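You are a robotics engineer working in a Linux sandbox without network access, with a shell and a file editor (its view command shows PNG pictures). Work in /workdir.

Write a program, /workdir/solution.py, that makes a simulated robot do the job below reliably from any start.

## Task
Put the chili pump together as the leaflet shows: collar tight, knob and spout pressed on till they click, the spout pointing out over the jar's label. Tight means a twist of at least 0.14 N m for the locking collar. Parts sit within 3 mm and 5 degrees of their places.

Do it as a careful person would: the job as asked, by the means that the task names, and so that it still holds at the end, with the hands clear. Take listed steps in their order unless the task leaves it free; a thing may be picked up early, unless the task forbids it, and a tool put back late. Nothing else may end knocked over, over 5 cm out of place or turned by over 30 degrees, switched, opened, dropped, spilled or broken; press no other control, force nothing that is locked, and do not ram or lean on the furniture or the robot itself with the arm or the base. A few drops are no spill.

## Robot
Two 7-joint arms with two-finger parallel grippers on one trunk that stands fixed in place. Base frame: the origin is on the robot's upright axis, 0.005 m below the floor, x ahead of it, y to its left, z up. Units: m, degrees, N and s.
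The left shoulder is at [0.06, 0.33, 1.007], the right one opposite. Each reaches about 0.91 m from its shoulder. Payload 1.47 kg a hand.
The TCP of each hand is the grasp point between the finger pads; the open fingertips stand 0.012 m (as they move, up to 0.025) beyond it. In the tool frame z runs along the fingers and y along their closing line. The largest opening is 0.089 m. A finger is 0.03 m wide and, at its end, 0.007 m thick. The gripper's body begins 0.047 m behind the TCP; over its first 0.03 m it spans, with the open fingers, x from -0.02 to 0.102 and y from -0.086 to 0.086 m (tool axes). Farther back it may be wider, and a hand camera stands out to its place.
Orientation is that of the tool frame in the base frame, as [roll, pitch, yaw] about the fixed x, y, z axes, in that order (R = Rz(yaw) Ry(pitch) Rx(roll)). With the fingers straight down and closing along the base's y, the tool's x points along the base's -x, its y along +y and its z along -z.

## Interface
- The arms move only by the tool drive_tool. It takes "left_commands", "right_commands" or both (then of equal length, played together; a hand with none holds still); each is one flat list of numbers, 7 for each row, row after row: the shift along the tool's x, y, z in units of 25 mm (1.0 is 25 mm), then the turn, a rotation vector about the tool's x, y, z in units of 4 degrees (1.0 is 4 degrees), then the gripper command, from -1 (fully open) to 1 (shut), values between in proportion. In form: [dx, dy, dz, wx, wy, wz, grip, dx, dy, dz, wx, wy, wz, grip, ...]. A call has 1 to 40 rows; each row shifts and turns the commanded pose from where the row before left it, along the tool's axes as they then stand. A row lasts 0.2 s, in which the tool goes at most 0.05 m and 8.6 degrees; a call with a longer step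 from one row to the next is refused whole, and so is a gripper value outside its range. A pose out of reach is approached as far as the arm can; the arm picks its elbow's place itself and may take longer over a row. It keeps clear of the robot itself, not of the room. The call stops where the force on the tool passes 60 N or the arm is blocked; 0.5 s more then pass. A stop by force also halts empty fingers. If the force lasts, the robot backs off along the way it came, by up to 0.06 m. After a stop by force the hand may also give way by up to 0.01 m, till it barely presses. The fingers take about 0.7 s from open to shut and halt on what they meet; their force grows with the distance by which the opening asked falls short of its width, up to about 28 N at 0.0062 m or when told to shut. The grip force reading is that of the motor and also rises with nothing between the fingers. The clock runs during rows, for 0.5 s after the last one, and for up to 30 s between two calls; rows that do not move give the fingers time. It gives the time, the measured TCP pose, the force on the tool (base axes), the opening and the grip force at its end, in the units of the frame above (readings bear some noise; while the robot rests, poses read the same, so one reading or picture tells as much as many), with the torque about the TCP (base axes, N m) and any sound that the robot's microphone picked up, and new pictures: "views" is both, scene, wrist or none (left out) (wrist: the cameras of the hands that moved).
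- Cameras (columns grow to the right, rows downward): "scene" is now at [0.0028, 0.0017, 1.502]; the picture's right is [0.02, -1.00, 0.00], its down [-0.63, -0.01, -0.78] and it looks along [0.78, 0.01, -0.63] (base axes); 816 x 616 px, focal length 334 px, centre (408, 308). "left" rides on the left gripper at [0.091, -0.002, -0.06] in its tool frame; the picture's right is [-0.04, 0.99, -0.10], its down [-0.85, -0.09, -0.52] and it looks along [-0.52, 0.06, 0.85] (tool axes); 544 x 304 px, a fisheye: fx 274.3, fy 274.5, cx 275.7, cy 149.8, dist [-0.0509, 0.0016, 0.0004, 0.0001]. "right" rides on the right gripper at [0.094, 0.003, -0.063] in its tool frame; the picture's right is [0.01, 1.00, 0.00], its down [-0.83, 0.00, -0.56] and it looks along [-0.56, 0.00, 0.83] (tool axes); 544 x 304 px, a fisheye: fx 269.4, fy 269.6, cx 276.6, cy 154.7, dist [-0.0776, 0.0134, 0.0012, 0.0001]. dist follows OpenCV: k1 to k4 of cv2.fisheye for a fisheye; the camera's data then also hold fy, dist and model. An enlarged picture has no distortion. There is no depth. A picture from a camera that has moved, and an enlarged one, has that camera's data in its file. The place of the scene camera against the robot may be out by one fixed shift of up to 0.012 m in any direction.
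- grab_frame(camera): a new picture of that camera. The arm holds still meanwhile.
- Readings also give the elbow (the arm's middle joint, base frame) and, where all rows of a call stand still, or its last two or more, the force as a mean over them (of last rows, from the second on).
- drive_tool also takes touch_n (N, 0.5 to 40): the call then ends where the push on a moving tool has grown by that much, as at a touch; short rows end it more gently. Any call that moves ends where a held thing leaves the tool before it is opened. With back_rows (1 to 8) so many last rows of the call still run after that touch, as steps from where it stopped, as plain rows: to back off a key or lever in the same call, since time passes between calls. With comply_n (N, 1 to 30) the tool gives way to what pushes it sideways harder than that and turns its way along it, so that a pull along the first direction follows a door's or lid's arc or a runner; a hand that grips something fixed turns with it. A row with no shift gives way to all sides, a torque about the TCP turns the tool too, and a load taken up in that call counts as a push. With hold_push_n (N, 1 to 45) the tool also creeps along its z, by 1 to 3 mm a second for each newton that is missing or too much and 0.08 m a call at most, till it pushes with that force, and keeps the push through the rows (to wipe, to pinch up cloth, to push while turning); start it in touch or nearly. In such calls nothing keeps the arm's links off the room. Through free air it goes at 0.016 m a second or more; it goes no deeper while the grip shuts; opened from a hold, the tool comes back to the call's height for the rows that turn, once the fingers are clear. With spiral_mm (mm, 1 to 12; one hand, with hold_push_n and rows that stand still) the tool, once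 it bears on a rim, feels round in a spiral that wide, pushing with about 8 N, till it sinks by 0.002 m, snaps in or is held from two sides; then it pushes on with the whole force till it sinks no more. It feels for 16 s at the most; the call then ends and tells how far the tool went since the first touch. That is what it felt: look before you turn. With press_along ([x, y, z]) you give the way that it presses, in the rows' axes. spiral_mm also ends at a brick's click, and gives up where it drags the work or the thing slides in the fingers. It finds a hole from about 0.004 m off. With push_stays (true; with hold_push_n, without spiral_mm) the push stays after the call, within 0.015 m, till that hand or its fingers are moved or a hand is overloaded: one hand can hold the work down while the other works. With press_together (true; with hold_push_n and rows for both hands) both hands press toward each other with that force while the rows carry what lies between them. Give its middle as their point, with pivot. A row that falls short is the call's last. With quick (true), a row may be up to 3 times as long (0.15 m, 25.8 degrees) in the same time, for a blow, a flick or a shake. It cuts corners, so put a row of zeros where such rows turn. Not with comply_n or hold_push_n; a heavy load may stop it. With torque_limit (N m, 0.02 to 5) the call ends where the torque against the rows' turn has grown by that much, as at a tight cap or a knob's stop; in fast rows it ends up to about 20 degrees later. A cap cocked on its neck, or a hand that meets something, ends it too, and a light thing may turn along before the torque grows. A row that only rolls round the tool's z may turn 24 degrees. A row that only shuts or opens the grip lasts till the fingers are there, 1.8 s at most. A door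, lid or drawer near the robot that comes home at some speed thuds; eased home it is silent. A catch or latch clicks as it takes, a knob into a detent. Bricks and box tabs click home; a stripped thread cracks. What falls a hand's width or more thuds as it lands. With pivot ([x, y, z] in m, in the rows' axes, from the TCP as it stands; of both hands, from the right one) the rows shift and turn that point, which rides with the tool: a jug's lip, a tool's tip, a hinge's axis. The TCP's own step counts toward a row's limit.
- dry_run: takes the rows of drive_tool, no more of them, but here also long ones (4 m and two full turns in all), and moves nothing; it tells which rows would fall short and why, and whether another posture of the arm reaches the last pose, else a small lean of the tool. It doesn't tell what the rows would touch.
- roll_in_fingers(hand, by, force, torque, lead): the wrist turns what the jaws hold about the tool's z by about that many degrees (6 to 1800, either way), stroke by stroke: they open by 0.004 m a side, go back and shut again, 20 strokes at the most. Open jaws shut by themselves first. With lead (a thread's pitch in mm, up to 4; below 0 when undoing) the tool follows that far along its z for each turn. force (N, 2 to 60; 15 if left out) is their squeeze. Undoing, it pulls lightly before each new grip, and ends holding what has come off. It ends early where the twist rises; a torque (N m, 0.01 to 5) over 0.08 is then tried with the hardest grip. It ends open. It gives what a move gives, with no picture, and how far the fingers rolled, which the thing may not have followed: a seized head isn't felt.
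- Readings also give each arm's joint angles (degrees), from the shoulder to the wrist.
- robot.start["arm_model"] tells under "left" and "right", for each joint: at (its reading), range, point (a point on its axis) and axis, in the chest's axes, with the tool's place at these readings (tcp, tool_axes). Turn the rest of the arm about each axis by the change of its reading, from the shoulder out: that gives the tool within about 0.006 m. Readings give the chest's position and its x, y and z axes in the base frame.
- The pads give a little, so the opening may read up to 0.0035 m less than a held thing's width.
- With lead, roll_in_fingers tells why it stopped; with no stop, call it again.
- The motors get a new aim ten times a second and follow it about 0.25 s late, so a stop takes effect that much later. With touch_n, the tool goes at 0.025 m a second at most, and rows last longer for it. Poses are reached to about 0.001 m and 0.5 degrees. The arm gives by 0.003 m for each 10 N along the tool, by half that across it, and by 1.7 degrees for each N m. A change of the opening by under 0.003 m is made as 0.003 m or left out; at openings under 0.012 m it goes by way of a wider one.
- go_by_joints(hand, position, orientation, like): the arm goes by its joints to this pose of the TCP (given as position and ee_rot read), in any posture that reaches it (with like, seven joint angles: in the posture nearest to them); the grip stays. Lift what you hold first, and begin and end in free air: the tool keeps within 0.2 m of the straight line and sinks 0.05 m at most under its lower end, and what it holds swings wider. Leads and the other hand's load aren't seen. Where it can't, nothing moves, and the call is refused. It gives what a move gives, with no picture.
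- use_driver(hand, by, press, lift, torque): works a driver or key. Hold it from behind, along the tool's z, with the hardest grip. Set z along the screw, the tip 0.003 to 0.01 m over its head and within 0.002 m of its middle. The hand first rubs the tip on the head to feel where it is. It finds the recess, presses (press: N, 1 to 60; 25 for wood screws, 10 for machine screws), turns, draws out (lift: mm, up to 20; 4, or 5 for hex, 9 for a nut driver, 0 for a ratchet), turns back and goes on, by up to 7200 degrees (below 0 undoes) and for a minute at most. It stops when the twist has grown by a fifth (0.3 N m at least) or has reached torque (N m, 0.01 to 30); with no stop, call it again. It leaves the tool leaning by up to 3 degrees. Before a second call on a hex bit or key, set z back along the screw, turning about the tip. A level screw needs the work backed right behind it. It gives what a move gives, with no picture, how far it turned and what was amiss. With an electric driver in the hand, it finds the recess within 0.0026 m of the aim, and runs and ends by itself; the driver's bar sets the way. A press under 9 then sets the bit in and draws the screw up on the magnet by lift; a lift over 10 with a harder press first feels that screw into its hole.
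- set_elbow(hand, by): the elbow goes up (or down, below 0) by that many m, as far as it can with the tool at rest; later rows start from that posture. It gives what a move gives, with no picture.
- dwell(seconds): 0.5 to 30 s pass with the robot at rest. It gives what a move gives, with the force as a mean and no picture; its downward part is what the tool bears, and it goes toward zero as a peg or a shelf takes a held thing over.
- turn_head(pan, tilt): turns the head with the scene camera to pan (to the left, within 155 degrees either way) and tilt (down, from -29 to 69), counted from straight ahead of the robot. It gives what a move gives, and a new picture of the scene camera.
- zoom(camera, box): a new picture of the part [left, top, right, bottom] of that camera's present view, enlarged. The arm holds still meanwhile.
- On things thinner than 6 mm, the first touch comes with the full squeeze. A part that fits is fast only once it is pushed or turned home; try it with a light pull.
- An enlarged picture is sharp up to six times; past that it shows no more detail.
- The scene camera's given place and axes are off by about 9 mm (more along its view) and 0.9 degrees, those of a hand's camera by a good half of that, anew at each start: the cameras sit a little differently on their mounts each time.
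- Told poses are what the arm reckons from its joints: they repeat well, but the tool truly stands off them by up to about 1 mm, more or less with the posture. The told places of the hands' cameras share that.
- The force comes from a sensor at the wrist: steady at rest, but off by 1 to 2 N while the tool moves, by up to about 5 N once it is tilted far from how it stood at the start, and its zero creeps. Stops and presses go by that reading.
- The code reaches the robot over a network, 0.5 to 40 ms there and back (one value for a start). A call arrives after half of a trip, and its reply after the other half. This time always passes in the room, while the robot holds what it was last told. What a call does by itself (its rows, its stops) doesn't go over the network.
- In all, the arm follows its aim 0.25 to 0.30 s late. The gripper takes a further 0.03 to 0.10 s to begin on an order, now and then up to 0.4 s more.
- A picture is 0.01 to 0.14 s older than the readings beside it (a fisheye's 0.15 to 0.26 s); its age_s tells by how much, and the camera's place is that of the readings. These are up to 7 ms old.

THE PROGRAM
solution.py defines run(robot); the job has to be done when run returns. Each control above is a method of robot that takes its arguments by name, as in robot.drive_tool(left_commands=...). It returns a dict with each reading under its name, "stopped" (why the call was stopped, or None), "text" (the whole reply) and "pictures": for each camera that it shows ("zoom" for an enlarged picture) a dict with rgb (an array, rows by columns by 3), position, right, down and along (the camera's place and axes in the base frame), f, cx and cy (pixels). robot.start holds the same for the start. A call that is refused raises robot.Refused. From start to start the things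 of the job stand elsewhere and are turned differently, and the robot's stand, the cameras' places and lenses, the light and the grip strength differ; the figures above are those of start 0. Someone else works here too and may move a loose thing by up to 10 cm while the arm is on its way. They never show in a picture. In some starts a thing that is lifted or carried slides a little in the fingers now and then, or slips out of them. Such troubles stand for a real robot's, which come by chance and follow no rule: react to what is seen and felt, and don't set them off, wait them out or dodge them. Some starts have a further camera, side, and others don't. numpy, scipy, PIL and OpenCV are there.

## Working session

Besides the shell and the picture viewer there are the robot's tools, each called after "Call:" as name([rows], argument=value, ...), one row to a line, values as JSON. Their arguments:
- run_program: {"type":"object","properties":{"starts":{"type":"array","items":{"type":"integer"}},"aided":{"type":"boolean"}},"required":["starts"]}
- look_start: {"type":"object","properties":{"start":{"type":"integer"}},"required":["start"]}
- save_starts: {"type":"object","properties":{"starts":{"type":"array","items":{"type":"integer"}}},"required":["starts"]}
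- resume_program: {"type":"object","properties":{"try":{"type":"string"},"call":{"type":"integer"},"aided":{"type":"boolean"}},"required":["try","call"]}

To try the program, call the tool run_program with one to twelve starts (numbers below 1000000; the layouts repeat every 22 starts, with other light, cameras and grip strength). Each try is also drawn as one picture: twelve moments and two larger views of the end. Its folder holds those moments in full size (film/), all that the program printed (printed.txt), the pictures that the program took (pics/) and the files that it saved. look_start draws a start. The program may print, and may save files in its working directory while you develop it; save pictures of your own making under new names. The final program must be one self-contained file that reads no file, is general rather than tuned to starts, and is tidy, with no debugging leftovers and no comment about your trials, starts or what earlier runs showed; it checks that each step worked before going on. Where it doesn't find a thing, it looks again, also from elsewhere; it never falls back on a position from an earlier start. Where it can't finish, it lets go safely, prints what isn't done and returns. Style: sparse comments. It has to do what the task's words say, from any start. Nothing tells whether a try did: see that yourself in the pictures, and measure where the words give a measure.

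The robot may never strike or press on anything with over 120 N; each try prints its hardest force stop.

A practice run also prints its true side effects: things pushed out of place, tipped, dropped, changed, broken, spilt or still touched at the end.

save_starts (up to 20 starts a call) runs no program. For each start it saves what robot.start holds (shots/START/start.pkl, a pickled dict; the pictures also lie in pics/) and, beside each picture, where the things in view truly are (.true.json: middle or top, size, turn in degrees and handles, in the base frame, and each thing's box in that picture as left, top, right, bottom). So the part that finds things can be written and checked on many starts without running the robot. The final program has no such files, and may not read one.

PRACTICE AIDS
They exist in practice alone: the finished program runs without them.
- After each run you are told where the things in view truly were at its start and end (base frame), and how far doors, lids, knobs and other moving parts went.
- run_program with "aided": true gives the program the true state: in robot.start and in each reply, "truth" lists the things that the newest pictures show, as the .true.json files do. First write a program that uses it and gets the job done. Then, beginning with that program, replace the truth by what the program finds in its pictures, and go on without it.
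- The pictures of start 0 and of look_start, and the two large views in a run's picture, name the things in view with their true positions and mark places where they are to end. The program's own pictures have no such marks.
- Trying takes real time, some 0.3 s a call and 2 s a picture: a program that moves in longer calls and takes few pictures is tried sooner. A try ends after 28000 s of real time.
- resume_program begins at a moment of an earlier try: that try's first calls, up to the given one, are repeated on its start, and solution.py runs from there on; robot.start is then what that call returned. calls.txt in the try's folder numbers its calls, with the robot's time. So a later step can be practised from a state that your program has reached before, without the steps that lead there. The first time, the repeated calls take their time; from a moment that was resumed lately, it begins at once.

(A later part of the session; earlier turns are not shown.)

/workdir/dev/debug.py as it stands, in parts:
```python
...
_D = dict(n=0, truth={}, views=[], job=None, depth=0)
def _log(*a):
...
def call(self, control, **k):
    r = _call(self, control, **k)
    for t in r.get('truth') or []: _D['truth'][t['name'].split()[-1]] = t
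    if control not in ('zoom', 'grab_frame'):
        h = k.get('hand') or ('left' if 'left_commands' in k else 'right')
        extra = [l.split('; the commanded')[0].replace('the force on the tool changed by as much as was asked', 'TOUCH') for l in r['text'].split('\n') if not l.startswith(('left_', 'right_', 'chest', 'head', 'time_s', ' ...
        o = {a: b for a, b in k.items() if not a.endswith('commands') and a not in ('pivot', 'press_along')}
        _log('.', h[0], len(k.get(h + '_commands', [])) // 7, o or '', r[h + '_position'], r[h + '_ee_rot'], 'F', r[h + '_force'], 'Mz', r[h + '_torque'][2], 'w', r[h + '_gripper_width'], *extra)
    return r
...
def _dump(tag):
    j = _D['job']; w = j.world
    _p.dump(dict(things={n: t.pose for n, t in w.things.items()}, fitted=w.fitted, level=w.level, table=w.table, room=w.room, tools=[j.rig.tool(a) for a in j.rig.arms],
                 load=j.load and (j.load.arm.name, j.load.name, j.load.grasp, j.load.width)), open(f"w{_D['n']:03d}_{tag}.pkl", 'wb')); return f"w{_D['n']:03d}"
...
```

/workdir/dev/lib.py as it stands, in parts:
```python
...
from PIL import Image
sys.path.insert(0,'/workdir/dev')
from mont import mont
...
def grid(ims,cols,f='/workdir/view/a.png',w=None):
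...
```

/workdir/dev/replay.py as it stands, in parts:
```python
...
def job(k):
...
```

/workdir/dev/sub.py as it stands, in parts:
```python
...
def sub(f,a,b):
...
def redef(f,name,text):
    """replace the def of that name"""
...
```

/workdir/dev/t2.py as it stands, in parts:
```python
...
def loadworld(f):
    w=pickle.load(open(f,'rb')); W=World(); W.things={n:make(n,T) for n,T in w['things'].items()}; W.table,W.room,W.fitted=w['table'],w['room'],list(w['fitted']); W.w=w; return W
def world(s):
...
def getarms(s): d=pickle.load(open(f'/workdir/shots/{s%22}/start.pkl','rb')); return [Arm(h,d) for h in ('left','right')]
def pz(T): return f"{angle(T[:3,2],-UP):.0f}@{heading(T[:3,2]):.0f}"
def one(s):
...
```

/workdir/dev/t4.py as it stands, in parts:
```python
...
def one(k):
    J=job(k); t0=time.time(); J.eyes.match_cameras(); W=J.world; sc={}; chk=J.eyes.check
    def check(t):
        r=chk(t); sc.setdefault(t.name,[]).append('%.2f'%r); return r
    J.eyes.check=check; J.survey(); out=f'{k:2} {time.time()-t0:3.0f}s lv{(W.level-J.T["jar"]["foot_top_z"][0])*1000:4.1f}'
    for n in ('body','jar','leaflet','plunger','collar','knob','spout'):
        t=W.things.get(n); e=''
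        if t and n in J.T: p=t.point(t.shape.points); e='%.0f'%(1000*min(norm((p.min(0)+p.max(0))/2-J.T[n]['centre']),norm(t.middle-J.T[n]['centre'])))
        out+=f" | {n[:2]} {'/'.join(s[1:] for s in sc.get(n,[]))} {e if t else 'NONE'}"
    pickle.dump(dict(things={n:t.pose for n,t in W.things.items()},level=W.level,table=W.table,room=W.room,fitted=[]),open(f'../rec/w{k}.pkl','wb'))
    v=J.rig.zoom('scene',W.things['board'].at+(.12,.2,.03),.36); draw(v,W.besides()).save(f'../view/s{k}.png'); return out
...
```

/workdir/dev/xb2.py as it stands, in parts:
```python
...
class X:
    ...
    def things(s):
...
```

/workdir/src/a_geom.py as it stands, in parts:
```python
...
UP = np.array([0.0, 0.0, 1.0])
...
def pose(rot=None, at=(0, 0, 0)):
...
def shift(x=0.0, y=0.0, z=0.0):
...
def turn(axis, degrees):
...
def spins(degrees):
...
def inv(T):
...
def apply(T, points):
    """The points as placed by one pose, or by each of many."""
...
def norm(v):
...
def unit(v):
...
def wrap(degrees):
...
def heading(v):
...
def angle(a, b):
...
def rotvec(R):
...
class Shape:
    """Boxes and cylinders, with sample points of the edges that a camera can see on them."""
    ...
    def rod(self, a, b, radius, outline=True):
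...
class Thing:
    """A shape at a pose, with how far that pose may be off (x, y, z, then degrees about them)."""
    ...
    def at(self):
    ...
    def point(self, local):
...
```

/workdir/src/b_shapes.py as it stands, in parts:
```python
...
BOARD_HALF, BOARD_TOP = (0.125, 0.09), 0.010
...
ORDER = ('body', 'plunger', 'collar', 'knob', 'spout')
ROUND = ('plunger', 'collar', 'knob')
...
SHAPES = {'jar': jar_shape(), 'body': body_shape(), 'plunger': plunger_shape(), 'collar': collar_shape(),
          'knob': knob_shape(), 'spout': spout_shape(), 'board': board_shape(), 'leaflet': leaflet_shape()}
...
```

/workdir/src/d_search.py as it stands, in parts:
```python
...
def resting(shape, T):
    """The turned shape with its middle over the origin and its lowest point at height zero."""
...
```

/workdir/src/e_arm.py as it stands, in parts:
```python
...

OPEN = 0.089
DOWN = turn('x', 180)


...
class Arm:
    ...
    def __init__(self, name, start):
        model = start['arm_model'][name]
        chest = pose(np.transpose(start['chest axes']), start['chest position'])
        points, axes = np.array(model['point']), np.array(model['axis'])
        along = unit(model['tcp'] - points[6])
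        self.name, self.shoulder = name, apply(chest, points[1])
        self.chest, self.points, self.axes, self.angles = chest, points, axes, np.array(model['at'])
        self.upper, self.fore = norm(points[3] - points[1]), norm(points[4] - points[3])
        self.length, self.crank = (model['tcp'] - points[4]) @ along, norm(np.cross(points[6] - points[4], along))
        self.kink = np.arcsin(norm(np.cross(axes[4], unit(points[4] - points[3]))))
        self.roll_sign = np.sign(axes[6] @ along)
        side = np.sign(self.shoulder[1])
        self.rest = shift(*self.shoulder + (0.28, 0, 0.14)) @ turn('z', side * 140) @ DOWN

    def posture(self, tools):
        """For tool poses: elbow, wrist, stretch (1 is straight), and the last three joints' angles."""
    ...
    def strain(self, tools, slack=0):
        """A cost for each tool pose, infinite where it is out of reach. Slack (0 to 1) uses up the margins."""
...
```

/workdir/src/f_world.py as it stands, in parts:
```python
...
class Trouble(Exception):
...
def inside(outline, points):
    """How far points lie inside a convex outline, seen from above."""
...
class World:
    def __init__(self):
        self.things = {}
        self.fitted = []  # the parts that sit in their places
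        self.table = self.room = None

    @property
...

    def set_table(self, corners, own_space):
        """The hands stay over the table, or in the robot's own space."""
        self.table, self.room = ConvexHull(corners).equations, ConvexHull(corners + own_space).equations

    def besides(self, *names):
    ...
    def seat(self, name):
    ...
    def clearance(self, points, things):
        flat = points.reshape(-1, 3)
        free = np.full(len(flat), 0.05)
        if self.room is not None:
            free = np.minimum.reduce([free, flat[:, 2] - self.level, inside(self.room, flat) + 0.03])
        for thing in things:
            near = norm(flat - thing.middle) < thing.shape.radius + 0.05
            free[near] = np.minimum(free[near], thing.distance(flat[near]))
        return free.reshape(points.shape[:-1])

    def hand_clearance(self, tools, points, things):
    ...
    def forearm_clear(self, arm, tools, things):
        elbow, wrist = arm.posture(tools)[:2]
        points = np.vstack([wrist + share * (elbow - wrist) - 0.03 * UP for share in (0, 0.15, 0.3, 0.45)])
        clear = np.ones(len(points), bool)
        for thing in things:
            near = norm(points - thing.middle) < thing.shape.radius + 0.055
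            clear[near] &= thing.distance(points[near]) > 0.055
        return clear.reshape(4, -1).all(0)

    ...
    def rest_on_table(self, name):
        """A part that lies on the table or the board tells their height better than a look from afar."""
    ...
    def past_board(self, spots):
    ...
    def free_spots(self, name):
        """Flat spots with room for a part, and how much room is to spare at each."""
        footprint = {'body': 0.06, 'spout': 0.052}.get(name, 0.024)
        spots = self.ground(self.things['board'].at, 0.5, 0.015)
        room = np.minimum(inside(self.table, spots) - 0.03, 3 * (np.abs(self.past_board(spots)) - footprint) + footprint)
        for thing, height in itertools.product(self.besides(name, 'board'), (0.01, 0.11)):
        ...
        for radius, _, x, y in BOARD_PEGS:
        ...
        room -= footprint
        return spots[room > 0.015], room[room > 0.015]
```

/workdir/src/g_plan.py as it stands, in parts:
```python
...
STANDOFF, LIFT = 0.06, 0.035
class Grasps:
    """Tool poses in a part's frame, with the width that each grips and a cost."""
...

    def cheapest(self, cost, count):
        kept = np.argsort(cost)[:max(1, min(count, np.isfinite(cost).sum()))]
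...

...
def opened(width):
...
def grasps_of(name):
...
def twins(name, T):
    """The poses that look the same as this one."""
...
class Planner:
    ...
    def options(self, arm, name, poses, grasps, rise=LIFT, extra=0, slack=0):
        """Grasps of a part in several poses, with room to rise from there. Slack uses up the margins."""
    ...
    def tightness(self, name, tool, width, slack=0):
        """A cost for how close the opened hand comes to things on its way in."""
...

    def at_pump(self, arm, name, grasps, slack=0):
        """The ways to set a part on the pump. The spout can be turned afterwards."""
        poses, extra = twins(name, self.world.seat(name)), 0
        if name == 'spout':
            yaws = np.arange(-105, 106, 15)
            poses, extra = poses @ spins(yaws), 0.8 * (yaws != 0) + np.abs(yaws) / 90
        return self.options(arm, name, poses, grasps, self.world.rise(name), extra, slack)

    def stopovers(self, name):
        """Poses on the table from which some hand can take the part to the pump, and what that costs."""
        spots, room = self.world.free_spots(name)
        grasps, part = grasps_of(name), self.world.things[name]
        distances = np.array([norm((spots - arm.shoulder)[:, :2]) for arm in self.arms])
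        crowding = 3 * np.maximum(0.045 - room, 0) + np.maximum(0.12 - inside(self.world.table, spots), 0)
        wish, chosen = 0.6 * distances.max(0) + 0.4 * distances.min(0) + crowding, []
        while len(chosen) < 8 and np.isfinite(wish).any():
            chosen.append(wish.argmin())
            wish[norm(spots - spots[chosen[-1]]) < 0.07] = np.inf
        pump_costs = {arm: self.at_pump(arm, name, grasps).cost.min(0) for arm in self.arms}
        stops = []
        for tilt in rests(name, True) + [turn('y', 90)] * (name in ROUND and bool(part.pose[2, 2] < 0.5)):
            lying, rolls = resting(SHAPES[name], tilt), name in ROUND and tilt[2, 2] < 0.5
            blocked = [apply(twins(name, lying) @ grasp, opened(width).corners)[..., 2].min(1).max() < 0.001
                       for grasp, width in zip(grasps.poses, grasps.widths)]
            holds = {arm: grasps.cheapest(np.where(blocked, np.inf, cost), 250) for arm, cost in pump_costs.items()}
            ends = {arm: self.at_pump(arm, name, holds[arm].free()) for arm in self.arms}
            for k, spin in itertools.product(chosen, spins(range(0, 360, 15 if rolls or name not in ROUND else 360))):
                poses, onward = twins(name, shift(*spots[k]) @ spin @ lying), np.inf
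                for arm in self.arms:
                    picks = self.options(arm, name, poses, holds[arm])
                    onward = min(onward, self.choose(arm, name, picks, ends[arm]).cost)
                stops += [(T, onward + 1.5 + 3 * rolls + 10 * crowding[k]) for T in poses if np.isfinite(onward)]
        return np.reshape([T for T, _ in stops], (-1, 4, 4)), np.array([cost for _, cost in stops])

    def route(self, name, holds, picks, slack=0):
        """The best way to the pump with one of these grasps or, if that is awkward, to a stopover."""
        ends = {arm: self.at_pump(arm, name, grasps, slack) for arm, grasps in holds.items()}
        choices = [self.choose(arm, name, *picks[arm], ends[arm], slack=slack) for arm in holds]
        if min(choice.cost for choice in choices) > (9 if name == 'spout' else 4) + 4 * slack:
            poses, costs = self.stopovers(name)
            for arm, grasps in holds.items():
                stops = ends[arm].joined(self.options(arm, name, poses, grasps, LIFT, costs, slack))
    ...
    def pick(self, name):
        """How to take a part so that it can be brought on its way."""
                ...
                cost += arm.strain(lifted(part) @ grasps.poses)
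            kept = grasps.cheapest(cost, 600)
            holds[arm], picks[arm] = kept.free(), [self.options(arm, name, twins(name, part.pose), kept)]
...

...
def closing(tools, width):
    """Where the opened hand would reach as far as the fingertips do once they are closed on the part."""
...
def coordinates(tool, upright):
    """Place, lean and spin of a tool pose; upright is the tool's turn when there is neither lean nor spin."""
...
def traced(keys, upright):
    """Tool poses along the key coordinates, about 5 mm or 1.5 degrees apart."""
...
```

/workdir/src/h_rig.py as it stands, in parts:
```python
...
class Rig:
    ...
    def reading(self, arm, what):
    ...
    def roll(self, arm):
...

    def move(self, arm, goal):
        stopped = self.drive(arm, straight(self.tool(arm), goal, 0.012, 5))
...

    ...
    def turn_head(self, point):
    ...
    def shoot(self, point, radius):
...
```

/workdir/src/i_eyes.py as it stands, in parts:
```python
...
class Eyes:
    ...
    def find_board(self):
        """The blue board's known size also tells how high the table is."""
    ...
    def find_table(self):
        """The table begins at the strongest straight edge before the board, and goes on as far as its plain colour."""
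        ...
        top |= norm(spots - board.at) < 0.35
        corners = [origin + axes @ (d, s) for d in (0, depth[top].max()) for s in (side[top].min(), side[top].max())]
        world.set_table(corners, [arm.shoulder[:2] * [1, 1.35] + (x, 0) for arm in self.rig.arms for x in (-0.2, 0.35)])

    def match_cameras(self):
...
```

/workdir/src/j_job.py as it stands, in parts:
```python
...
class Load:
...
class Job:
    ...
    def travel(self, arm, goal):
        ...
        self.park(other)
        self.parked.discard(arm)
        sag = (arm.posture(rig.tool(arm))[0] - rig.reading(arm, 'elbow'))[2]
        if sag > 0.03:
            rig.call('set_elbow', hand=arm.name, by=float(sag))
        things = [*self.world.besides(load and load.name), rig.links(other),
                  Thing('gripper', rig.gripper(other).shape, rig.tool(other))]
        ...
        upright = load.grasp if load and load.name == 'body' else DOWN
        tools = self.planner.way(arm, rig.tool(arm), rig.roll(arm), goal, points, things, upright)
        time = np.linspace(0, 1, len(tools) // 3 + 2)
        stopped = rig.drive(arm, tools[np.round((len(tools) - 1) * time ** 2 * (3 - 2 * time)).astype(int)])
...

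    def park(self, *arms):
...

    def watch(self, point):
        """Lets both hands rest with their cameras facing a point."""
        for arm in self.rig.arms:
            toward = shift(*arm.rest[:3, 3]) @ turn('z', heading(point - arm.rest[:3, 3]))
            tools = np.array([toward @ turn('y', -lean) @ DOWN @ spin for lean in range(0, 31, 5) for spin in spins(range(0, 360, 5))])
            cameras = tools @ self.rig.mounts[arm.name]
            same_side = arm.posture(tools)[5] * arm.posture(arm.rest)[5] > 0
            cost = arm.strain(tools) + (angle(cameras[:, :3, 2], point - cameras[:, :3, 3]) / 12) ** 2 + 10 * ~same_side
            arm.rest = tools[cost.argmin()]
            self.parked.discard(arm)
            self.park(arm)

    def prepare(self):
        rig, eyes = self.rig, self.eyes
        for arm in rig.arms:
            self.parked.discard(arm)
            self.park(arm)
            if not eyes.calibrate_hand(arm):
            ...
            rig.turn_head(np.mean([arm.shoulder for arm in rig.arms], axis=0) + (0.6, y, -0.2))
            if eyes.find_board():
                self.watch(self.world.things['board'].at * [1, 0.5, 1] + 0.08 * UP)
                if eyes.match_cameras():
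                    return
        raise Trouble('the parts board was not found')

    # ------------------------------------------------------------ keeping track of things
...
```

View /workdir/view/a.png

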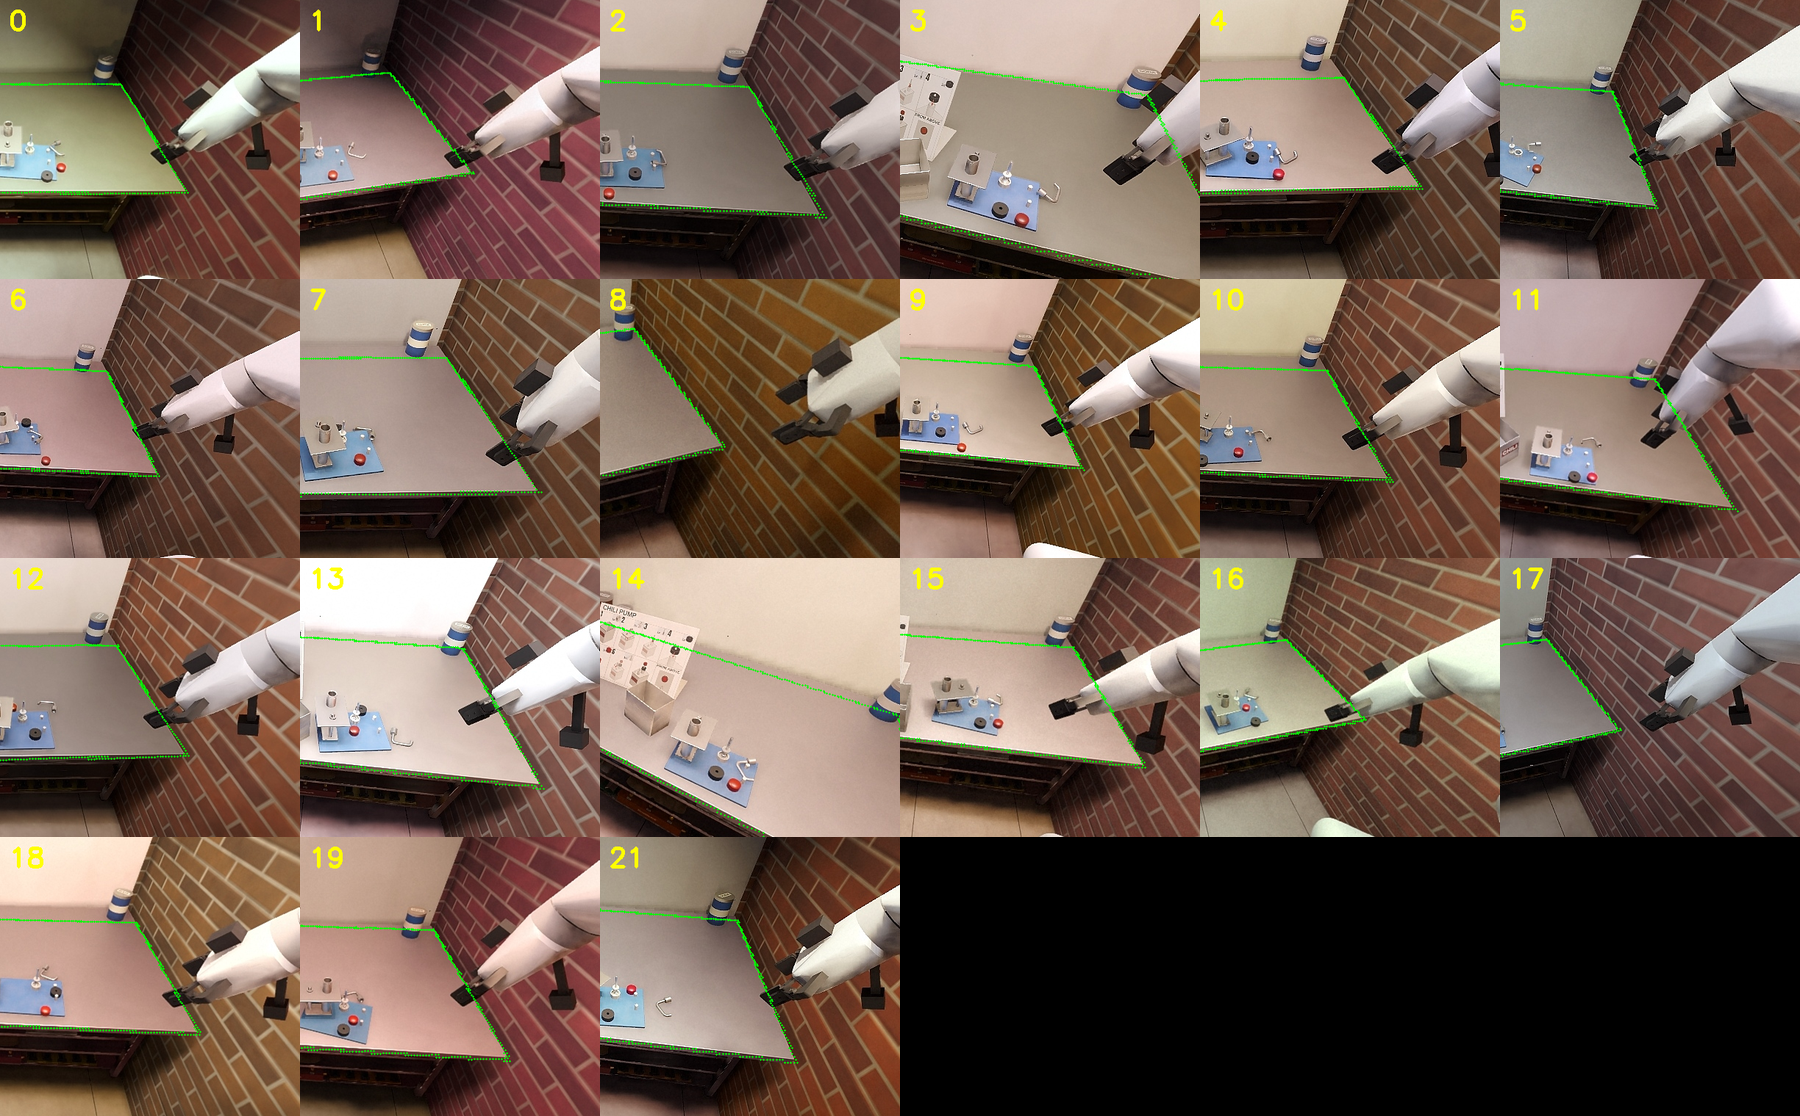

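```bash
cd /workdir && cat > /tmp/e.py <<'E'
import sys; sys.path.insert(0,'/workdir/dev')
from sub import *
sub('e','''chest, points, axes, np.array(model['at'])
''','''chest, points, axes, np.array(model['at'])
        self.twists = [shift(*p) @ np.pad(np.cross(np.eye(3), a), (0, 1)) @ shift(*-p) for p, a in zip(points, axes)]
        self.tcp = pose(np.transpose(model['tool_axes']), model['tcp'])
''')
sub('e',"np.array(model['point']), np.array(model['axis'])","np.array(model['point']), unit(model['axis'])")
redef('e','links','''
    def chain(self, angles):
        """For rows of joint angles: the arm's spine, its Jacobian and the tool's pose."""
        frames = [np.tile(self.chest, (len(angles), 1, 1))]
        for twist, change in zip(self.twists, np.radians(angles - self.angles).T[..., None, None]):
            frames.append(frames[-1] @ (np.eye(4) + np.sin(change) * twist + (1 - np.cos(change)) * twist @ twist))
        joints = np.stack([apply(T, point)[:, 0] for T, point in zip(frames, self.points)], 1)
        axes = np.stack([T[:, :3, :3] @ axis for T, axis in zip(frames, self.axes)], 1)
        tools, spine = frames[-1] @ self.tcp, joints[:, [1, 2, 3, 4, 4, 6]]
        spine[:, [1, 3]] += (axes * (axes * (joints[:, [3]] - joints)).sum(-1, keepdims=True))[:, [2, 4]]
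        return spine, np.dstack([np.cross(axes, tools[:, None, :3, 3] - joints), axes]).transpose(0, 2, 1), tools

    def follow(self, angles, tool):
        """The joint angles after a small move of the tool: the robot changes them as little as it can."""
        _, jacobians, tools = self.chain(angles)
        errors = np.c_[tool[:3, 3] - tools[:, :3, 3], rotvec(tool[:3, :3] @ inv(tools[:, :3, :3]))]
        return angles + np.degrees(np.linalg.pinv(jacobians, 0.003) @ errors[..., None])[..., 0]

    def swings(self, angles, count=5):
        """Joint angles with the elbow swung round step by step, to either side, while the tool stays."""
        _, jacobians, (tool,) = self.chain(angles[None])
        steps, ways = [np.array([angles, angles])], np.linalg.svd(jacobians)[2][:, -1] * [[1], [-1]]
        for _ in range(count):
            idle = np.linalg.svd(self.chain(steps[-1])[1])[2][:, -1]
            ways = idle * np.sign((idle * ways).sum(1, keepdims=True))
            steps.append(self.follow(self.follow(steps[-1] + 20 * ways, tool), tool))
        return np.array(steps)

    def links(self, angles):
        """The upper arm and the forearm at these joint angles."""
        spine, shape = self.chain(angles[None])[0][0], Shape(1)
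        for a, b, radius in zip(spine, spine[1:], (0.09, 0.07, 0.07, 0.07)):
            shape.rod(a + 0.05 * unit(a - b), b + 0.05 * unit(b - a), radius, False)
        return Thing(self.name + ' arm', shape, np.eye(4))
''')
sub('f','''    def __init__(self):
        self.things = {}
        self.fitted = []  # the parts that sit in their places
        self.table = self.room = None
''','''    def __init__(self):
        self.things = {}
        self.fitted = []  # the parts that sit in their places
        self.table, self.walls = None, np.array([(0, 1, -0.53), (0, -1, -0.53)])
''')
redef('f','set_table','''
    def set_table(self, corners):
        """Every edge of the table but the front one may have a wall along it."""
        self.table = ConvexHull(corners).equations
        self.walls = self.table[self.table[:, 2] < 0]
''')
sub('f','''        free = np.full(len(flat), 0.05)
        if self.room is not None:
            free = np.minimum.reduce([free, flat[:, 2] - self.level, inside(self.room, flat) + 0.03])
''','''        free = np.minimum(np.minimum(flat[:, 2] - self.level, inside(self.walls, flat)), 0.05)
''')
sub('f',"        clear = np.ones(len(points), bool)\n","        clear = inside(self.walls, points) > ARM_RADIUS + 0.01\n")
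sub('e',"OPEN = 0.089\n","OPEN = 0.089\nARM_RADIUS = 0.09\n")
sub('i','''        corners = [origin + axes @ (d, s) for d in (0, depth[top].max()) for s in (side[top].min(), side[top].max())]
        world.set_table(corners, [arm.shoulder[:2] * [1, 1.35] + (x, 0) for arm in self.rig.arms for x in (-0.2, 0.35)])
''','''        world.set_table([origin + axes @ (d, s) for d in (0, depth[top].max()) for s in (side[top].min(), side[top].max())])
''')
redef('g','way','''
    def elbow_room(self, arm, angles, tools):
        """Postures to pass through first, so that the arm then follows the tools clear of the walls; or None."""
        starts = arm.swings(angles)
        angles, rooms = starts.reshape(-1, 7), []
        for tool in tools[::2]:
            angles = arm.follow(angles, tool)
            rooms.append(inside(self.world.walls, arm.chain(angles)[0]).min(1).reshape(-1, 2) - ARM_RADIUS)
        least = min(rooms[0][0, 0] - 0.003, 0)
        possible = np.logical_and.accumulate((rooms[0] > least) & (np.abs(starts) <= np.maximum(np.abs(starts[0]), 168)).all(-1))
        cost = (0.3 * np.arange(len(starts))[:, None] + (angles[:, 2].reshape(-1, 2) / 50) ** 2
                + (np.maximum(0.05 - np.array(rooms), 0) ** 2).mean(0) / 0.02 ** 2)
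        cost[~possible | (np.min(rooms, 0) < least)] = np.inf
        steps, side = np.unravel_index(cost.argmin(), cost.shape)
        return starts[1:steps + 1, side] if np.isfinite(cost.min()) else None

    def way(self, arm, angles, start, goal, points, things, upright):
        """Postures to begin with, and tool poses from start to goal that keep the points, which ride with the tool, clear."""
        a, b = coordinates(start, upright), coordinates(goal, upright)
        b[6] = a[6] + wrap(b[6] - a[6])
        ends = self.world.hand_clearance(np.array([start, goal]), points, things)
        low = min(a[2], b[2])
        safe = max(min(max(a[2], b[2]), self.world.level + 0.3) - low, 0)  # things may have been moved meanwhile
        routes = []
        for lap, lift, pull, lean in itertools.product((0, -360 * np.sign(b[6] - a[6])), (safe, 0, 0.04, 0.08, 0.13, 0.2, 0.28),
                                                       (0, 0.06, 0.13, 0.22), (1, 0)):
            keys = np.array([a, a, b, b])
            keys[2:, 6] += lap
            keys[1:3, :2] -= pull * unit(keys[1:3, :2] - arm.shoulder[:2]) * (norm(keys[1:3, None, :2] - arm.shoulder[:2]) > 0.4)
            keys[1:3, 2] = np.maximum(keys[1:3, 2], low + lift)
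            keys[1:3, 3:6] *= lean
            detour = 2 * pull + abs(lap) / 1000 + 0.2 * (1 - lean) + 1.2 * max(safe - lift, 0)
            routes.append((norm(np.diff(keys[:, :3], axis=0)).sum() + detour, keys))
        for _, keys in sorted(routes, key=lambda route: route[0]):
            tools = traced(keys, upright)
            fine = np.isfinite(arm.strain(tools, 1)) & self.world.forearm_clear(arm, tools, things)
            first = fine.argmax()
            if first < 30 and fine[first:].all() and arm.posture(tools[first])[5] * arm.roll_sign * angles[6] > -120 ** 2:
                some = tools[::3]
                near_ends = [end + 0.15 * norm(some[:, :3, 3] - T[:3, 3]) for end, T in zip(ends, (start, goal))]
                wanted = np.minimum(np.minimum(*near_ends), 0.025) - 0.003
                if all((self.world.hand_clearance(some[k::4], points, things) > wanted[k::4]).all() for k in range(4)):
                    postures = self.elbow_room(arm, angles, tools)
                    if postures is not None:
                        return postures, tools
        raise Trouble('there is no clear way')
''')
redef('h','roll','')
sub('h','''    def move(self, arm, goal):''','''    def swing_elbow(self, arm, postures):
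        position, orientation = self.reading(arm, 'position').tolist(), self.reading(arm, 'ee_rot').tolist()
        for angles in postures:
            self.call('go_by_joints', hand=arm.name, position=position, orientation=orientation, like=angles.tolist())

    def move(self, arm, goal):''')
sub('j','''        sag = (arm.posture(rig.tool(arm))[0] - rig.reading(arm, 'elbow'))[2]
        if sag > 0.03:
            rig.call('set_elbow', hand=arm.name, by=float(sag))
''','')
sub('j','''        tools = self.planner.way(arm, rig.tool(arm), rig.roll(arm), goal, points, things, upright)
''','''        postures, tools = self.planner.way(arm, rig.reading(arm, 'joint angles'), rig.tool(arm), goal, points, things, upright)
        rig.swing_elbow(arm, postures)
''')
redef('j','watch','''
    def watch(self, point):
        """Lets both hands rest with their cameras facing a point."""
        for arm in self.rig.arms:
            inward, tools = -np.sign(arm.shoulder[1]) * np.array([0, 0.04, 0.08]), []
            for y, lean in itertools.product(inward, range(0, 31, 5)):
                place = arm.shoulder + REST + (0, y, 0)
                tools += list(shift(*place) @ turn('z', heading(point - place)) @ turn('y', -lean) @ DOWN @ spins(range(0, 360, 5)))
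            tools = np.array(tools)
            cameras, (_, wrists, *_, rolls) = tools @ self.rig.mounts[arm.name], arm.posture(tools)
            cost = (arm.strain(tools) + (angle(cameras[:, :3, 2], point - cameras[:, :3, 3]) / 12) ** 2
                    + 10 * (rolls * arm.posture(arm.rest)[5] < 0) + 20 * np.abs(tools[:, 1, 3] - arm.shoulder[1])
                    + 200 * np.maximum(ARM_RADIUS + 0.035 - inside(self.world.walls, wrists), 0))
            arm.rest = tools[cost.argmin()]
            self.parked.discard(arm)
            self.park(arm)
''')
sub('e',"self.rest = shift(*self.shoulder + (0.28, 0, 0.14))","self.rest = shift(*self.shoulder + REST)")
sub('e',"ARM_RADIUS = 0.09\n","ARM_RADIUS = 0.09\nREST = np.array([0.28, 0, 0.14])  # where an idle hand waits, from its shoulder\n")
sub('j','''            if eyes.find_board():
                self.watch(self.world.things['board'].at * [1, 0.5, 1] + 0.08 * UP)
''','''            if eyes.find_board():
                middle = self.world.things['board'].at * [1, 0.5, 1] + 0.08 * UP
                rig.turn_head(middle * [1, 0, 1])
                eyes.find_table()
                self.watch(middle)
''')
sub('/workdir/dev/debug.py',"room=w.room, ","angles=[j.rig.reading(a,'joint angles') for a in j.rig.arms], ")
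sub('/workdir/dev/debug.py',"and a not in ('pivot', 'press_along')","and a not in ('pivot', 'press_along', 'position', 'orientation', 'hand')")
sub('/workdir/dev/debug.py',"        _log('.', h[0]","        if 'like' in o: o = ('LIKE', np.round(o['like']), r[h + '_joint angles'])\n        if _D['job']:\n            a = [a for a in self.arms if a.name == h][0]; c = inside(_D['job'].world.walls, a.chain(np.array([r[h + '_joint angles']]))[0]).min()\n            if c < .1: extra.append(f'WALL {c:.3f}')\n        _log('.', h[0]")
sub('/workdir/dev/t2.py',"W.table,W.room,W.fitted=w['table'],w['room'],list(w['fitted'])","W.table,W.fitted=w['table'],list(w['fitted']); W.walls=W.table[W.table[:,2]<0]")
sub('/workdir/dev/t4.py',"room=W.room,","")
E
python /tmp/e.py; cd dev; cat > /tmp/a.py <<'E'
import sys; sys.path.insert(0,'/workdir/dev')
from t2 import *
a=getarms(21)[1]; q=np.array([53.3, -42.3, -23.9, 135.9, -13.7, 56.7, 115.3]); S=a.swings(q); print(S[:,0].round(),S[:,1].round()); T=a.chain(S.reshape(-1,7))[2]; print(np.abs(T-T[0]).max())
g=grasps_of('spout'); print(len(g.poses))
for s in range(22):
    if s==20: continue
    arms=getarms(s); W=world(s); P=Planner(W,arms)
    for n in ORDER[:4]: W.things[n].pose=W.seat(n); W.fitted.append(n)
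    W.rest_on_table('spout'); sp=W.things['spout']; out=f"{s:2} jar {W.things['jar'].at[:2].round(2)} label@{heading(-W.things['jar'].pose[:3,1]):4.0f} spout {sp.at[:2].round(2)} z@{heading(sp.pose[:3,2]):4.0f} "
    for arm in arms:
        for T,rise in ((sp.pose,LIFT),(W.seat('spout'),.029)):
            o=P.options(arm,'spout',T[None],g,rise); k=np.flatnonzero(np.isfinite(o.cost[0])); ok=[i for i in k if np.isfinite(P.tightness('spout',o.tools[0,i],g.widths[i]))]
            out+=f" {len(k):4}/{len(ok):4}/{sum(g.widths[ok]<.015):3}"
        out+=' |'
    print(out)
E
python /tmp/a.py
```

```text
[[ 53. -42. -24. 136. -14.  57. 115.]
 [ 65. -47. -31. 135. -24.  60. 123.]
 [ 77. -52. -37. 134. -34.  64. 132.]
 [ 88. -59. -41. 133. -44.  71. 139.]
 [ 99. -68. -43. 132. -52.  80. 146.]
 [109. -77. -42. 131. -60.  90. 152.]] [[ 53. -42. -24. 136. -14.  57. 115.]
 [ 41. -39. -15. 136.  -4.  56. 107.]
 [ 23. -39.   0. 137.  10.  57.  99.]
 [  1. -34.  21. 127.  23.  60.  94.]
 [-23. -22.  44. 112.  27.  60.  93.]
 [-48. -12.  71. 101.  22.  58.  97.]]
0.13857876908592637
5552
 0 jar [0.65 0.18] label@  26 spout [ 0.74 -0.24] z@ 122     0/   0/  0  421/ 197/  0 |  403/ 390/  2   82/   0/  0 |
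 1 jar [0.68 0.22] label@  64 spout [ 0.76 -0.24] z@ 151     0/   0/  0  436/ 200/  0 |  236/ 220/  0   34/   0/  0 |
 2 jar [0.69 0.16] label@  50 spout [ 0.67 -0.16] z@ -86     4/   0/  0  400/ 186/  0 |  153/  13/ 13   57/   0/  0 |
 3 jar [0.62 0.02] label@  10 spout [ 0.59 -0.37] z@-127     0/   0/  0  404/ 186/  0 |  403/ 336/  0  250/  72/  0 |
 4 jar [0.72 0.15] label@  47 spout [ 0.72 -0.26] z@-155     0/   0/  0  364/ 186/  0 |  420/ 356/  0   37/   0/  0 |
 5 jar [0.65 0.25] label@ -98 spout [ 0.75 -0.22] z@  83     0/   0/  0  409/ 173/  0 |  326/ 326/  0  214/ 214/  0 |
 6 jar [0.66 0.2 ] label@ -63 spout [ 0.61 -0.16] z@ -41    38/   1/  0  423/ 199/  0 |  246/  30/  0   98/  94/  0 |
 7 jar [0.64 0.12] label@ -45 spout [ 0.69 -0.24] z@ -18     0/   0/  0  362/ 144/  0 |  123/  88/  0  134/ 132/  0 |
 8 jar [0.53 0.41] label@ -73 spout [ 0.72 -0.  ] z@  89   112/ 112/  0  341/ 105/  0 |   91/  91/  0  105/ 105/  0 |
 9 jar [0.73 0.16] label@  30 spout [ 0.71 -0.27] z@-162     0/   0/  0  322/ 144/  0 |  114/ 111/  0    4/   0/  0 |
10 jar [0.7  0.16] label@ -24 spout [ 0.69 -0.29] z@  19     0/   0/  0  114/  50/  0 |  113/ 105/  0  136/ 132/  0 |
11 jar [0.63 0.01] label@  36 spout [ 0.64 -0.42] z@   6     0/   0/  0  400/ 186/  0 |  181/ 181/  0   74/   8/  0 |
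12 jar [0.66 0.18] label@ -27 spout [ 0.71 -0.25] z@ -16     0/   0/  0  217/  86/  0 |  108/ 100/  0  184/ 180/  0 |
13 jar [0.62 0.05] label@  37 spout [ 0.62 -0.34] z@ 162     0/   0/  0  426/ 206/  0 |   89/  79/  0   76/   8/  0 |
14 jar [0.76 0.19] label@  62 spout [ 0.7  -0.18] z@ 115    28/   1/  0  280/ 182/  0 |  118/  44/  0    0/   0/  0 |
15 jar [0.67 0.03] label@  -8 spout [ 0.77 -0.34] z@-115     0/   0/  0  230/  72/  0 |  164/ 120/  5  290/ 144/  0 |
16 jar [0.66 0.13] label@ -20 spout [ 0.88 -0.25] z@ 142     0/   0/  0   94/   8/  0 |   14/  10/  0  206/ 144/  0 |
17 jar [0.66 0.33] label@   1 spout [ 0.61 -0.03] z@   9   206/  55/  0  194/ 108/  0 |  203/  74/  0    0/   0/  0 |
18 jar [0.69 0.2 ] label@  -3 spout [ 0.84 -0.19] z@ 142     0/   0/  0  160/  76/  0 |   65/  56/  0   22/   4/  0 |
19 jar [0.72 0.15] label@ -64 spout [ 0.68 -0.24] z@   9     0/   0/  0  364/ 186/  0 |  171/ 164/  0   89/  85/  0 |
21 jar [0.64 0.22] label@  68 spout [ 0.65 -0.27] z@ 106    14/  11/  0  450/ 214/  0 |  341/ 328/  0   58/   0/  0 |
```

```bash
cd /workdir && cat > /tmp/e.py <<'E'
import sys; sys.path.insert(0,'/workdir/dev')
from sub import *
sub('e',"apply(T, point)[:, 0] for","apply(T, [point])[:, 0] for")
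redef('g','cheapest','''
    def __getitem__(self, kept):
        return Grasps(zip(self.poses[kept], self.widths[kept], self.costs[kept]))

    def cheapest(self, cost, count):
        """So many of the cheapest grasps for each direction of the hand."""
        directions = np.unique(self.poses[:, :3, :3].round(3) + 0, axis=0, return_inverse=True)[1].ravel()
        order = np.argsort(cost)[:max(1, np.isfinite(cost).sum())]
        return self[np.concatenate([order[directions[order] == k][:count] for k in np.unique(directions)])]
''')
redef('g','at_pump','''
    def at_pump(self, arm, name, grasps, slack=0):
        return self.options(arm, name, twins(name, self.world.seat(name)), grasps, self.world.rise(name), 0, slack)

    def settled(self, name, options):
        """The options' costs, after a check of them all."""
        for width in np.unique(options.widths):
            left = np.isfinite(options.cost) & (options.widths == width)
            free = [self.world.hand_clearance(some, opened(width).points, self.world.besides(name))
                    for some in np.array_split(options.tools[left], 1 + left.sum() // 300)]
            options.cost[left] += np.where(np.concatenate(free) > 0.0015, 0, np.inf)
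        return options.cost
''')
redef('g','stopovers','''
    def stopovers(self, name):
        """Poses in which the part may be let go on the table, and what it costs to bring it from there to the pump."""
        shape, grasps = SHAPES[name], grasps_of(name)
        spots, crowding = self.world.handy_spots(name, self.arms)
        places = np.array([shift(*spot) @ spins(range(0, 360, 15)) for spot in spots])
        if name == 'spout':  # stood on its tube a little past upright, it tips over to its other side
            stands = {side * 99: {side * 99: 0, side * 160: 2, side * 169: 3} for side in (1, -1)}
        elif name in ROUND and self.world.things[name].pose[2, 2] < 0.7:
            stands = {a: {a + tip: abs(a) / 30 + abs(tip) / 5 for tip in (0, -9, 9)} for a in (0, 90, -90)}
        else:
            stands = {0: {0: 0}}
        stances = np.array([resting(shape, turn('y', a)) for a in stands])
        low = np.array([apply(stances @ closing(grasp, width), opened(width).corners)[..., 2].min(1).max()
                        for grasp, width in zip(grasps.poses, grasps.widths)])
        useless = np.isinf(np.min([self.at_pump(arm, name, grasps).cost for arm in self.arms], axis=(0, 1)))
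        grasps = grasps.cheapest(np.where(low > 0.002, grasps.costs + useless, np.inf), 2)
        poses = (places @ stances[:, None, None]).reshape(-1, 4, 4)
        looks = poses[:, :3, 2 * (name in ROUND):].reshape(len(poses), -1)
        alike = norm(looks[:, None] - looks) < 0.002
        releases = [(k, resting(shape, turn('y', a)), extra) for k, stand in enumerate(stands.values()) for a, extra in stand.items()]
        stops = np.array([places @ T for _, T, _ in releases]).reshape(-1, 4, 4)
        picks = [self.settled(name, self.options(arm, name, poses, grasps)) for arm in self.arms]
        drops = [self.options(arm, name, stops, grasps.free()).cost for arm in self.arms]
        ends = [self.settled(name, self.at_pump(arm, name, grasps.free())).min(0) for arm in self.arms]
        for _ in range(4):
            onward = np.min([pick + end for pick, end in zip(picks, ends)], axis=(0, 2))
            onward = np.where(alike, onward, np.inf).min(1).reshape(len(stands), *places.shape[:2])
            onward = np.minimum(onward + 2, (onward + np.roll(onward, 1, -1) + np.roll(onward, -1, -1)) / 3)
            costs = np.ravel([onward[k] + 1.5 + extra + crowding[:, None] for k, _, extra in releases])
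            ends = [np.minimum(end, (drop + costs[:, None]).min(0)) for end, drop in zip(ends, drops)]
        return stops[np.isfinite(costs)], costs[np.isfinite(costs)]
''')
sub('g',"kept = grasps.cheapest(cost, 600)","kept = grasps.cheapest(cost, 8)")
sub('f','''        return spots[room > 0.015], room[room > 0.015]''','''        return spots[room > 0.015], room[room > 0.015]

    def handy_spots(self, name, arms):
        """A few free spots near both arms, with a cost for being crowded or close to the table's edge."""
        spots, room = self.free_spots(name)
        distances = np.array([norm((spots - arm.shoulder)[:, :2]) for arm in arms])
        crowding = 3 * np.maximum(0.045 - room, 0) + np.maximum(0.12 - inside(self.table, spots), 0)
        wish, chosen = 0.6 * distances.max(0) + 0.4 * distances.min(0) + crowding, []
        while len(chosen) < 8 and np.isfinite(wish).any():
            chosen.append(wish.argmin())
            wish[norm(spots - spots[chosen[-1]]) < 0.07] = np.inf
        return spots[chosen], 10 * crowding[chosen]''')
s=open('/workdir/dev/t2.py').read()
s=s[:s.index('def one')]+'''def one(a):
    s,flip=a
    arms=getarms(s); W=world(s); P=Planner(W,arms); out=f'{s:2}'
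    for n in ORDER:
        t0=time.time()
        if n in PARTS:
         out+=f' |{n[:2]}'
         if flip: t=W.things[n]; t.pose=shift(*t.middle[:2],W.level+BOARD_TOP*(W.past_board(t.middle[None])[0]<.01))@resting(t.shape,pose(t.pose[:3,:3])@turn('y',flip if n!='spout' else 162*np.sign(-t.pose[2,0])))
         try:
          for k in range(6):
            c=P.pick(n); arm,tool,w=c.arm,c.tools[0],c.width; L=Load(arm,n,inv(W.things[n].pose)@tool,w); t2,on=P.place(L); T=t2@inv(L.grasp)
            out+=f" {arm.name[0]}{'T' if w==.01 else ''} {pz(tool)}>{pz(t2)} ({c.cost:.1f})"
            if n=='spout' and T[2,2]<-.8:
                out+='TOP'; a=angle(T[:3,2],UP); T=shift(*apply(T,SHAPES[n].middle)[:2],apply(T,SHAPES[n].points)[:,2].min())@resting(SHAPES[n],pose(T[:3,:3])@turn('y',(99-a)*np.sign(-T[2,0])))
            elif n in ROUND and not on:
                a=np.degrees(np.arctan2(-T[2,0],T[2,2])); T=shift(*apply(T,SHAPES[n].middle)[:2],apply(T,SHAPES[n].points)[:,2].min())@resting(SHAPES[n],pose(T[:3,:3])@turn('y',round(a/90)*90-a))
            W.things[n].pose=T
            if on: break
            out+=str(T[:2,3].round(2))
          out+=f' {time.time()-t0:.0f}s'
         except Trouble as e: out+=' FAIL '+str(e)[:12]
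        W.things[n].pose=W.seat(n); W.fitted.append(n)
    return out
if __name__=='__main__':
  PARTS=os.environ.get('P',' '.join(ORDER)).split()
  for n in PARTS: grasps_of(n)
  import multiprocessing as mp
  with mp.Pool(2) as P:
    for o in P.imap(one,[(k,int(os.environ.get('F',0))) for k in [int(a) for a in sys.argv[1:]] or [k for k in range(22) if os.path.exists(f'../rec/w{k}.pkl')]]): print(o,flush=True)
'''
open('/workdir/dev/t2.py','w').write(s)
E
python /tmp/e.py; cd dev; P=spout timeout 570 python t2.py
```

```text
 0 |sp r 10@57>9@30 (5.1)[0.64 0.01] l 29@30>70@-64 (3.3) 12s
 1 |sp r 3@-5>1@-135 (6.6)[0.63 0.01] l 39@45>60@-26 (4.2) 13s
 2 |sp FAIL no hand can 
 3 |sp r 6@66>1@-180 (5.1)[ 0.61 -0.16] l 29@-0>70@-80 (3.2) 14s
 4 |sp r 22@81>15@95 (5.8)[ 0.72 -0.06] l 29@-0>70@-43 (3.5) 8s
 5 |sp r 30@78>70@-90 (9.4)TOP[ 0.7  -0.37] r 29@90>70@-8 (3.6) 12s
 6 |sp l 17@7>18@6 (16.1)[0.59 0.  ] r 31@-45>61@120 (11.0)TOP[ 0.62 -0.04] l 29@-60>70@27 (3.8) 27s
 7 |sp r 33@-3>60@19 (10.8)TOP[0.55 0.31] l 29@-150>70@45 (3.3) 13s
 8 |sp r 31@87>61@105 (11.2)TOP[ 0.65 -0.06] r 29@-75>70@17 (4.0) 10s
 9 |sp r 9@25>9@15 (5.6)[ 0.73 -0.03] l 29@15>70@-60 (3.2) 9s
10 |sp r 10@130>9@-105 (11.4)[ 0.69 -0.43] r 31@75>70@60 (10.0)TOP[ 0.63 -0.33] r 29@-120>70@66 (3.7) 20s
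11 |sp r 2@-46>1@165 (6.3)[ 0.61 -0.17] l 29@-15>70@-54 (3.7) 14s
12 |sp r 2@-66>1@75 (11.4)[ 0.66 -0.42] r 31@75>70@-90 (9.7)TOP[ 0.67 -0.42] r 1@-90>1@120 (4.9)[ 0.7  -0.34] r 29@-60>70@63 (3.6) 37s
13 |sp r 16@78>15@125 (6.0)[ 0.61 -0.09] l 29@30>70@-53 (3.6) 13s
14 |sp r 2@72>1@165 (7.2)[ 0.66 -0.24] l 29@-15>70@-28 (4.4) 11s
15 |sp r 8@50>17@-60 (8.2)[ 0.73 -0.17] l 49@-0>50@-98 (3.9) 9s
16 |sp r 48@-39>59@105 (15.6)[ 0.64 -0.09] r 21@-75>71@75 (11.0)TOP[ 0.7  -0.38] r 29@-105>70@70 (3.6) 26s
17 |sp r 13@91>15@-80 (8.8)[ 0.7  -0.07] l 49@15>50@-89 (3.6) 15s
18 |sp r 21@24>17@90 (6.6)[ 0.67 -0.01] l 29@30>70@-93 (3.3) 10s
19 |sp r 5@-55>1@75 (11.8)[ 0.68 -0.4 ] r 31@75>61@90 (10.6)TOP[ 0.57 -0.11] l 29@-90>70@27 (3.3) 36s
21 |sp l 39@-72>60@-22 (5.5) 0s
```

```bash
cd /workdir && cat > /tmp/e.py <<'E'
import sys; sys.path.insert(0,'/workdir/dev')
from sub import *
sub('g',"stops = np.array([places @ T for _, T, _ in releases]).reshape(-1, 4, 4)","stops = shift(z=0.003) @ np.array([places @ T for _, T, _ in releases]).reshape(-1, 4, 4)")
sub('g',"onward[k] + 1.5 + extra + crowding[:, None]","onward[k] + 1.5 + extra + (1 + extra) * crowding[:, None]")
sub('f',"np.maximum(0.12 - inside(self.table, spots), 0)","np.maximum(0.16 - inside(self.table, spots), 0)")
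E
python /tmp/e.py; cd dev; P=spout timeout 570 python t2.py 2 7; cat > /tmp/a.py <<'E'
import sys; sys.path.insert(0,'/workdir/dev')
from replay import *
ims=[]
for k in (2,6):
    J=job(k); ims+=[v.rgb[:544,:616] for v in J.rig.shoot(np.array(J.T['spout']['centre']),.09)]
grid(ims,3,w=420)
E
python /tmp/a.py
```

```text
 2 |sp rT 16@88>9@45 (8.8)[0.66 0.03] l 29@45>70@-40 (3.6) 12s
 7 |sp r 33@-3>60@19 (11.3)TOP[0.58 0.33] l 29@-150>70@45 (3.3) 17s
```

View /workdir/view/a.png

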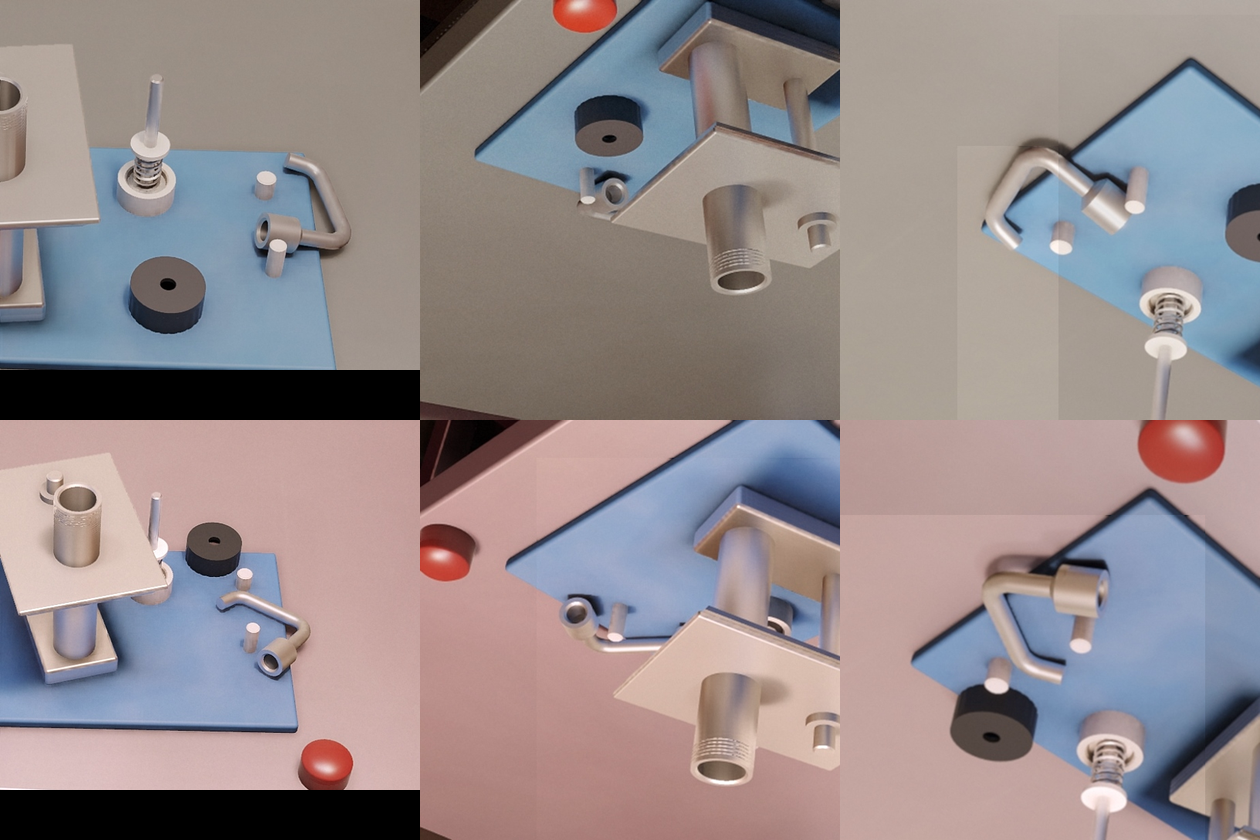

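```bash
cd /workdir/dev; cat > /tmp/a.py <<'E'
import sys; sys.path.insert(0,'/workdir/dev')
from replay import *
ims=[]
for k in (1,0):
    J=job(k); print(J.T['knob'])
    for n in ('knob','collar'): ims+=[v.rgb[v.size[1]//2-190:v.size[1]//2+190,v.size[0]//2-190:v.size[0]//2+190] for v in J.rig.shoot(np.array(J.T[n]['centre']),.05)]
grid(ims,6,w=260)
for s in range(40):
    T={t['name'].split()[-1]:t for f in glob.glob(f'/workdir/shots/{s}/pics/*.true.json') for t in json.load(open(f))['things']}
    o=[(n,T[n].get('tilt')) for n in ORDER[:4] if n in T and T[n].get('tilt')]
    if o: print(s,o,end='; ')
E
python /tmp/a.py
```

```text
{'name': 'plunger knob', 'centre': [0.584, -0.14, 0.756], 'size': [0.036, 0.036, 0.023], 'yaw': -34.0, 'tilt': 0, 'foot_top_z': [0.744, 0.767]}
{'name': 'plunger knob', 'centre': [0.6, -0.224, 0.757], 'size': [0.036, 0.036, 0.023], 'yaw': 2.0, 'tilt': 0, 'foot_top_z': [0.745, 0.768]}
7 [('collar', 21)]; 8 [('collar', 14)]; 18 [('body', 42)]; 27 [('collar', 15)]; 29 [('collar', 21)]; 30 [('collar', 14)]; 
```

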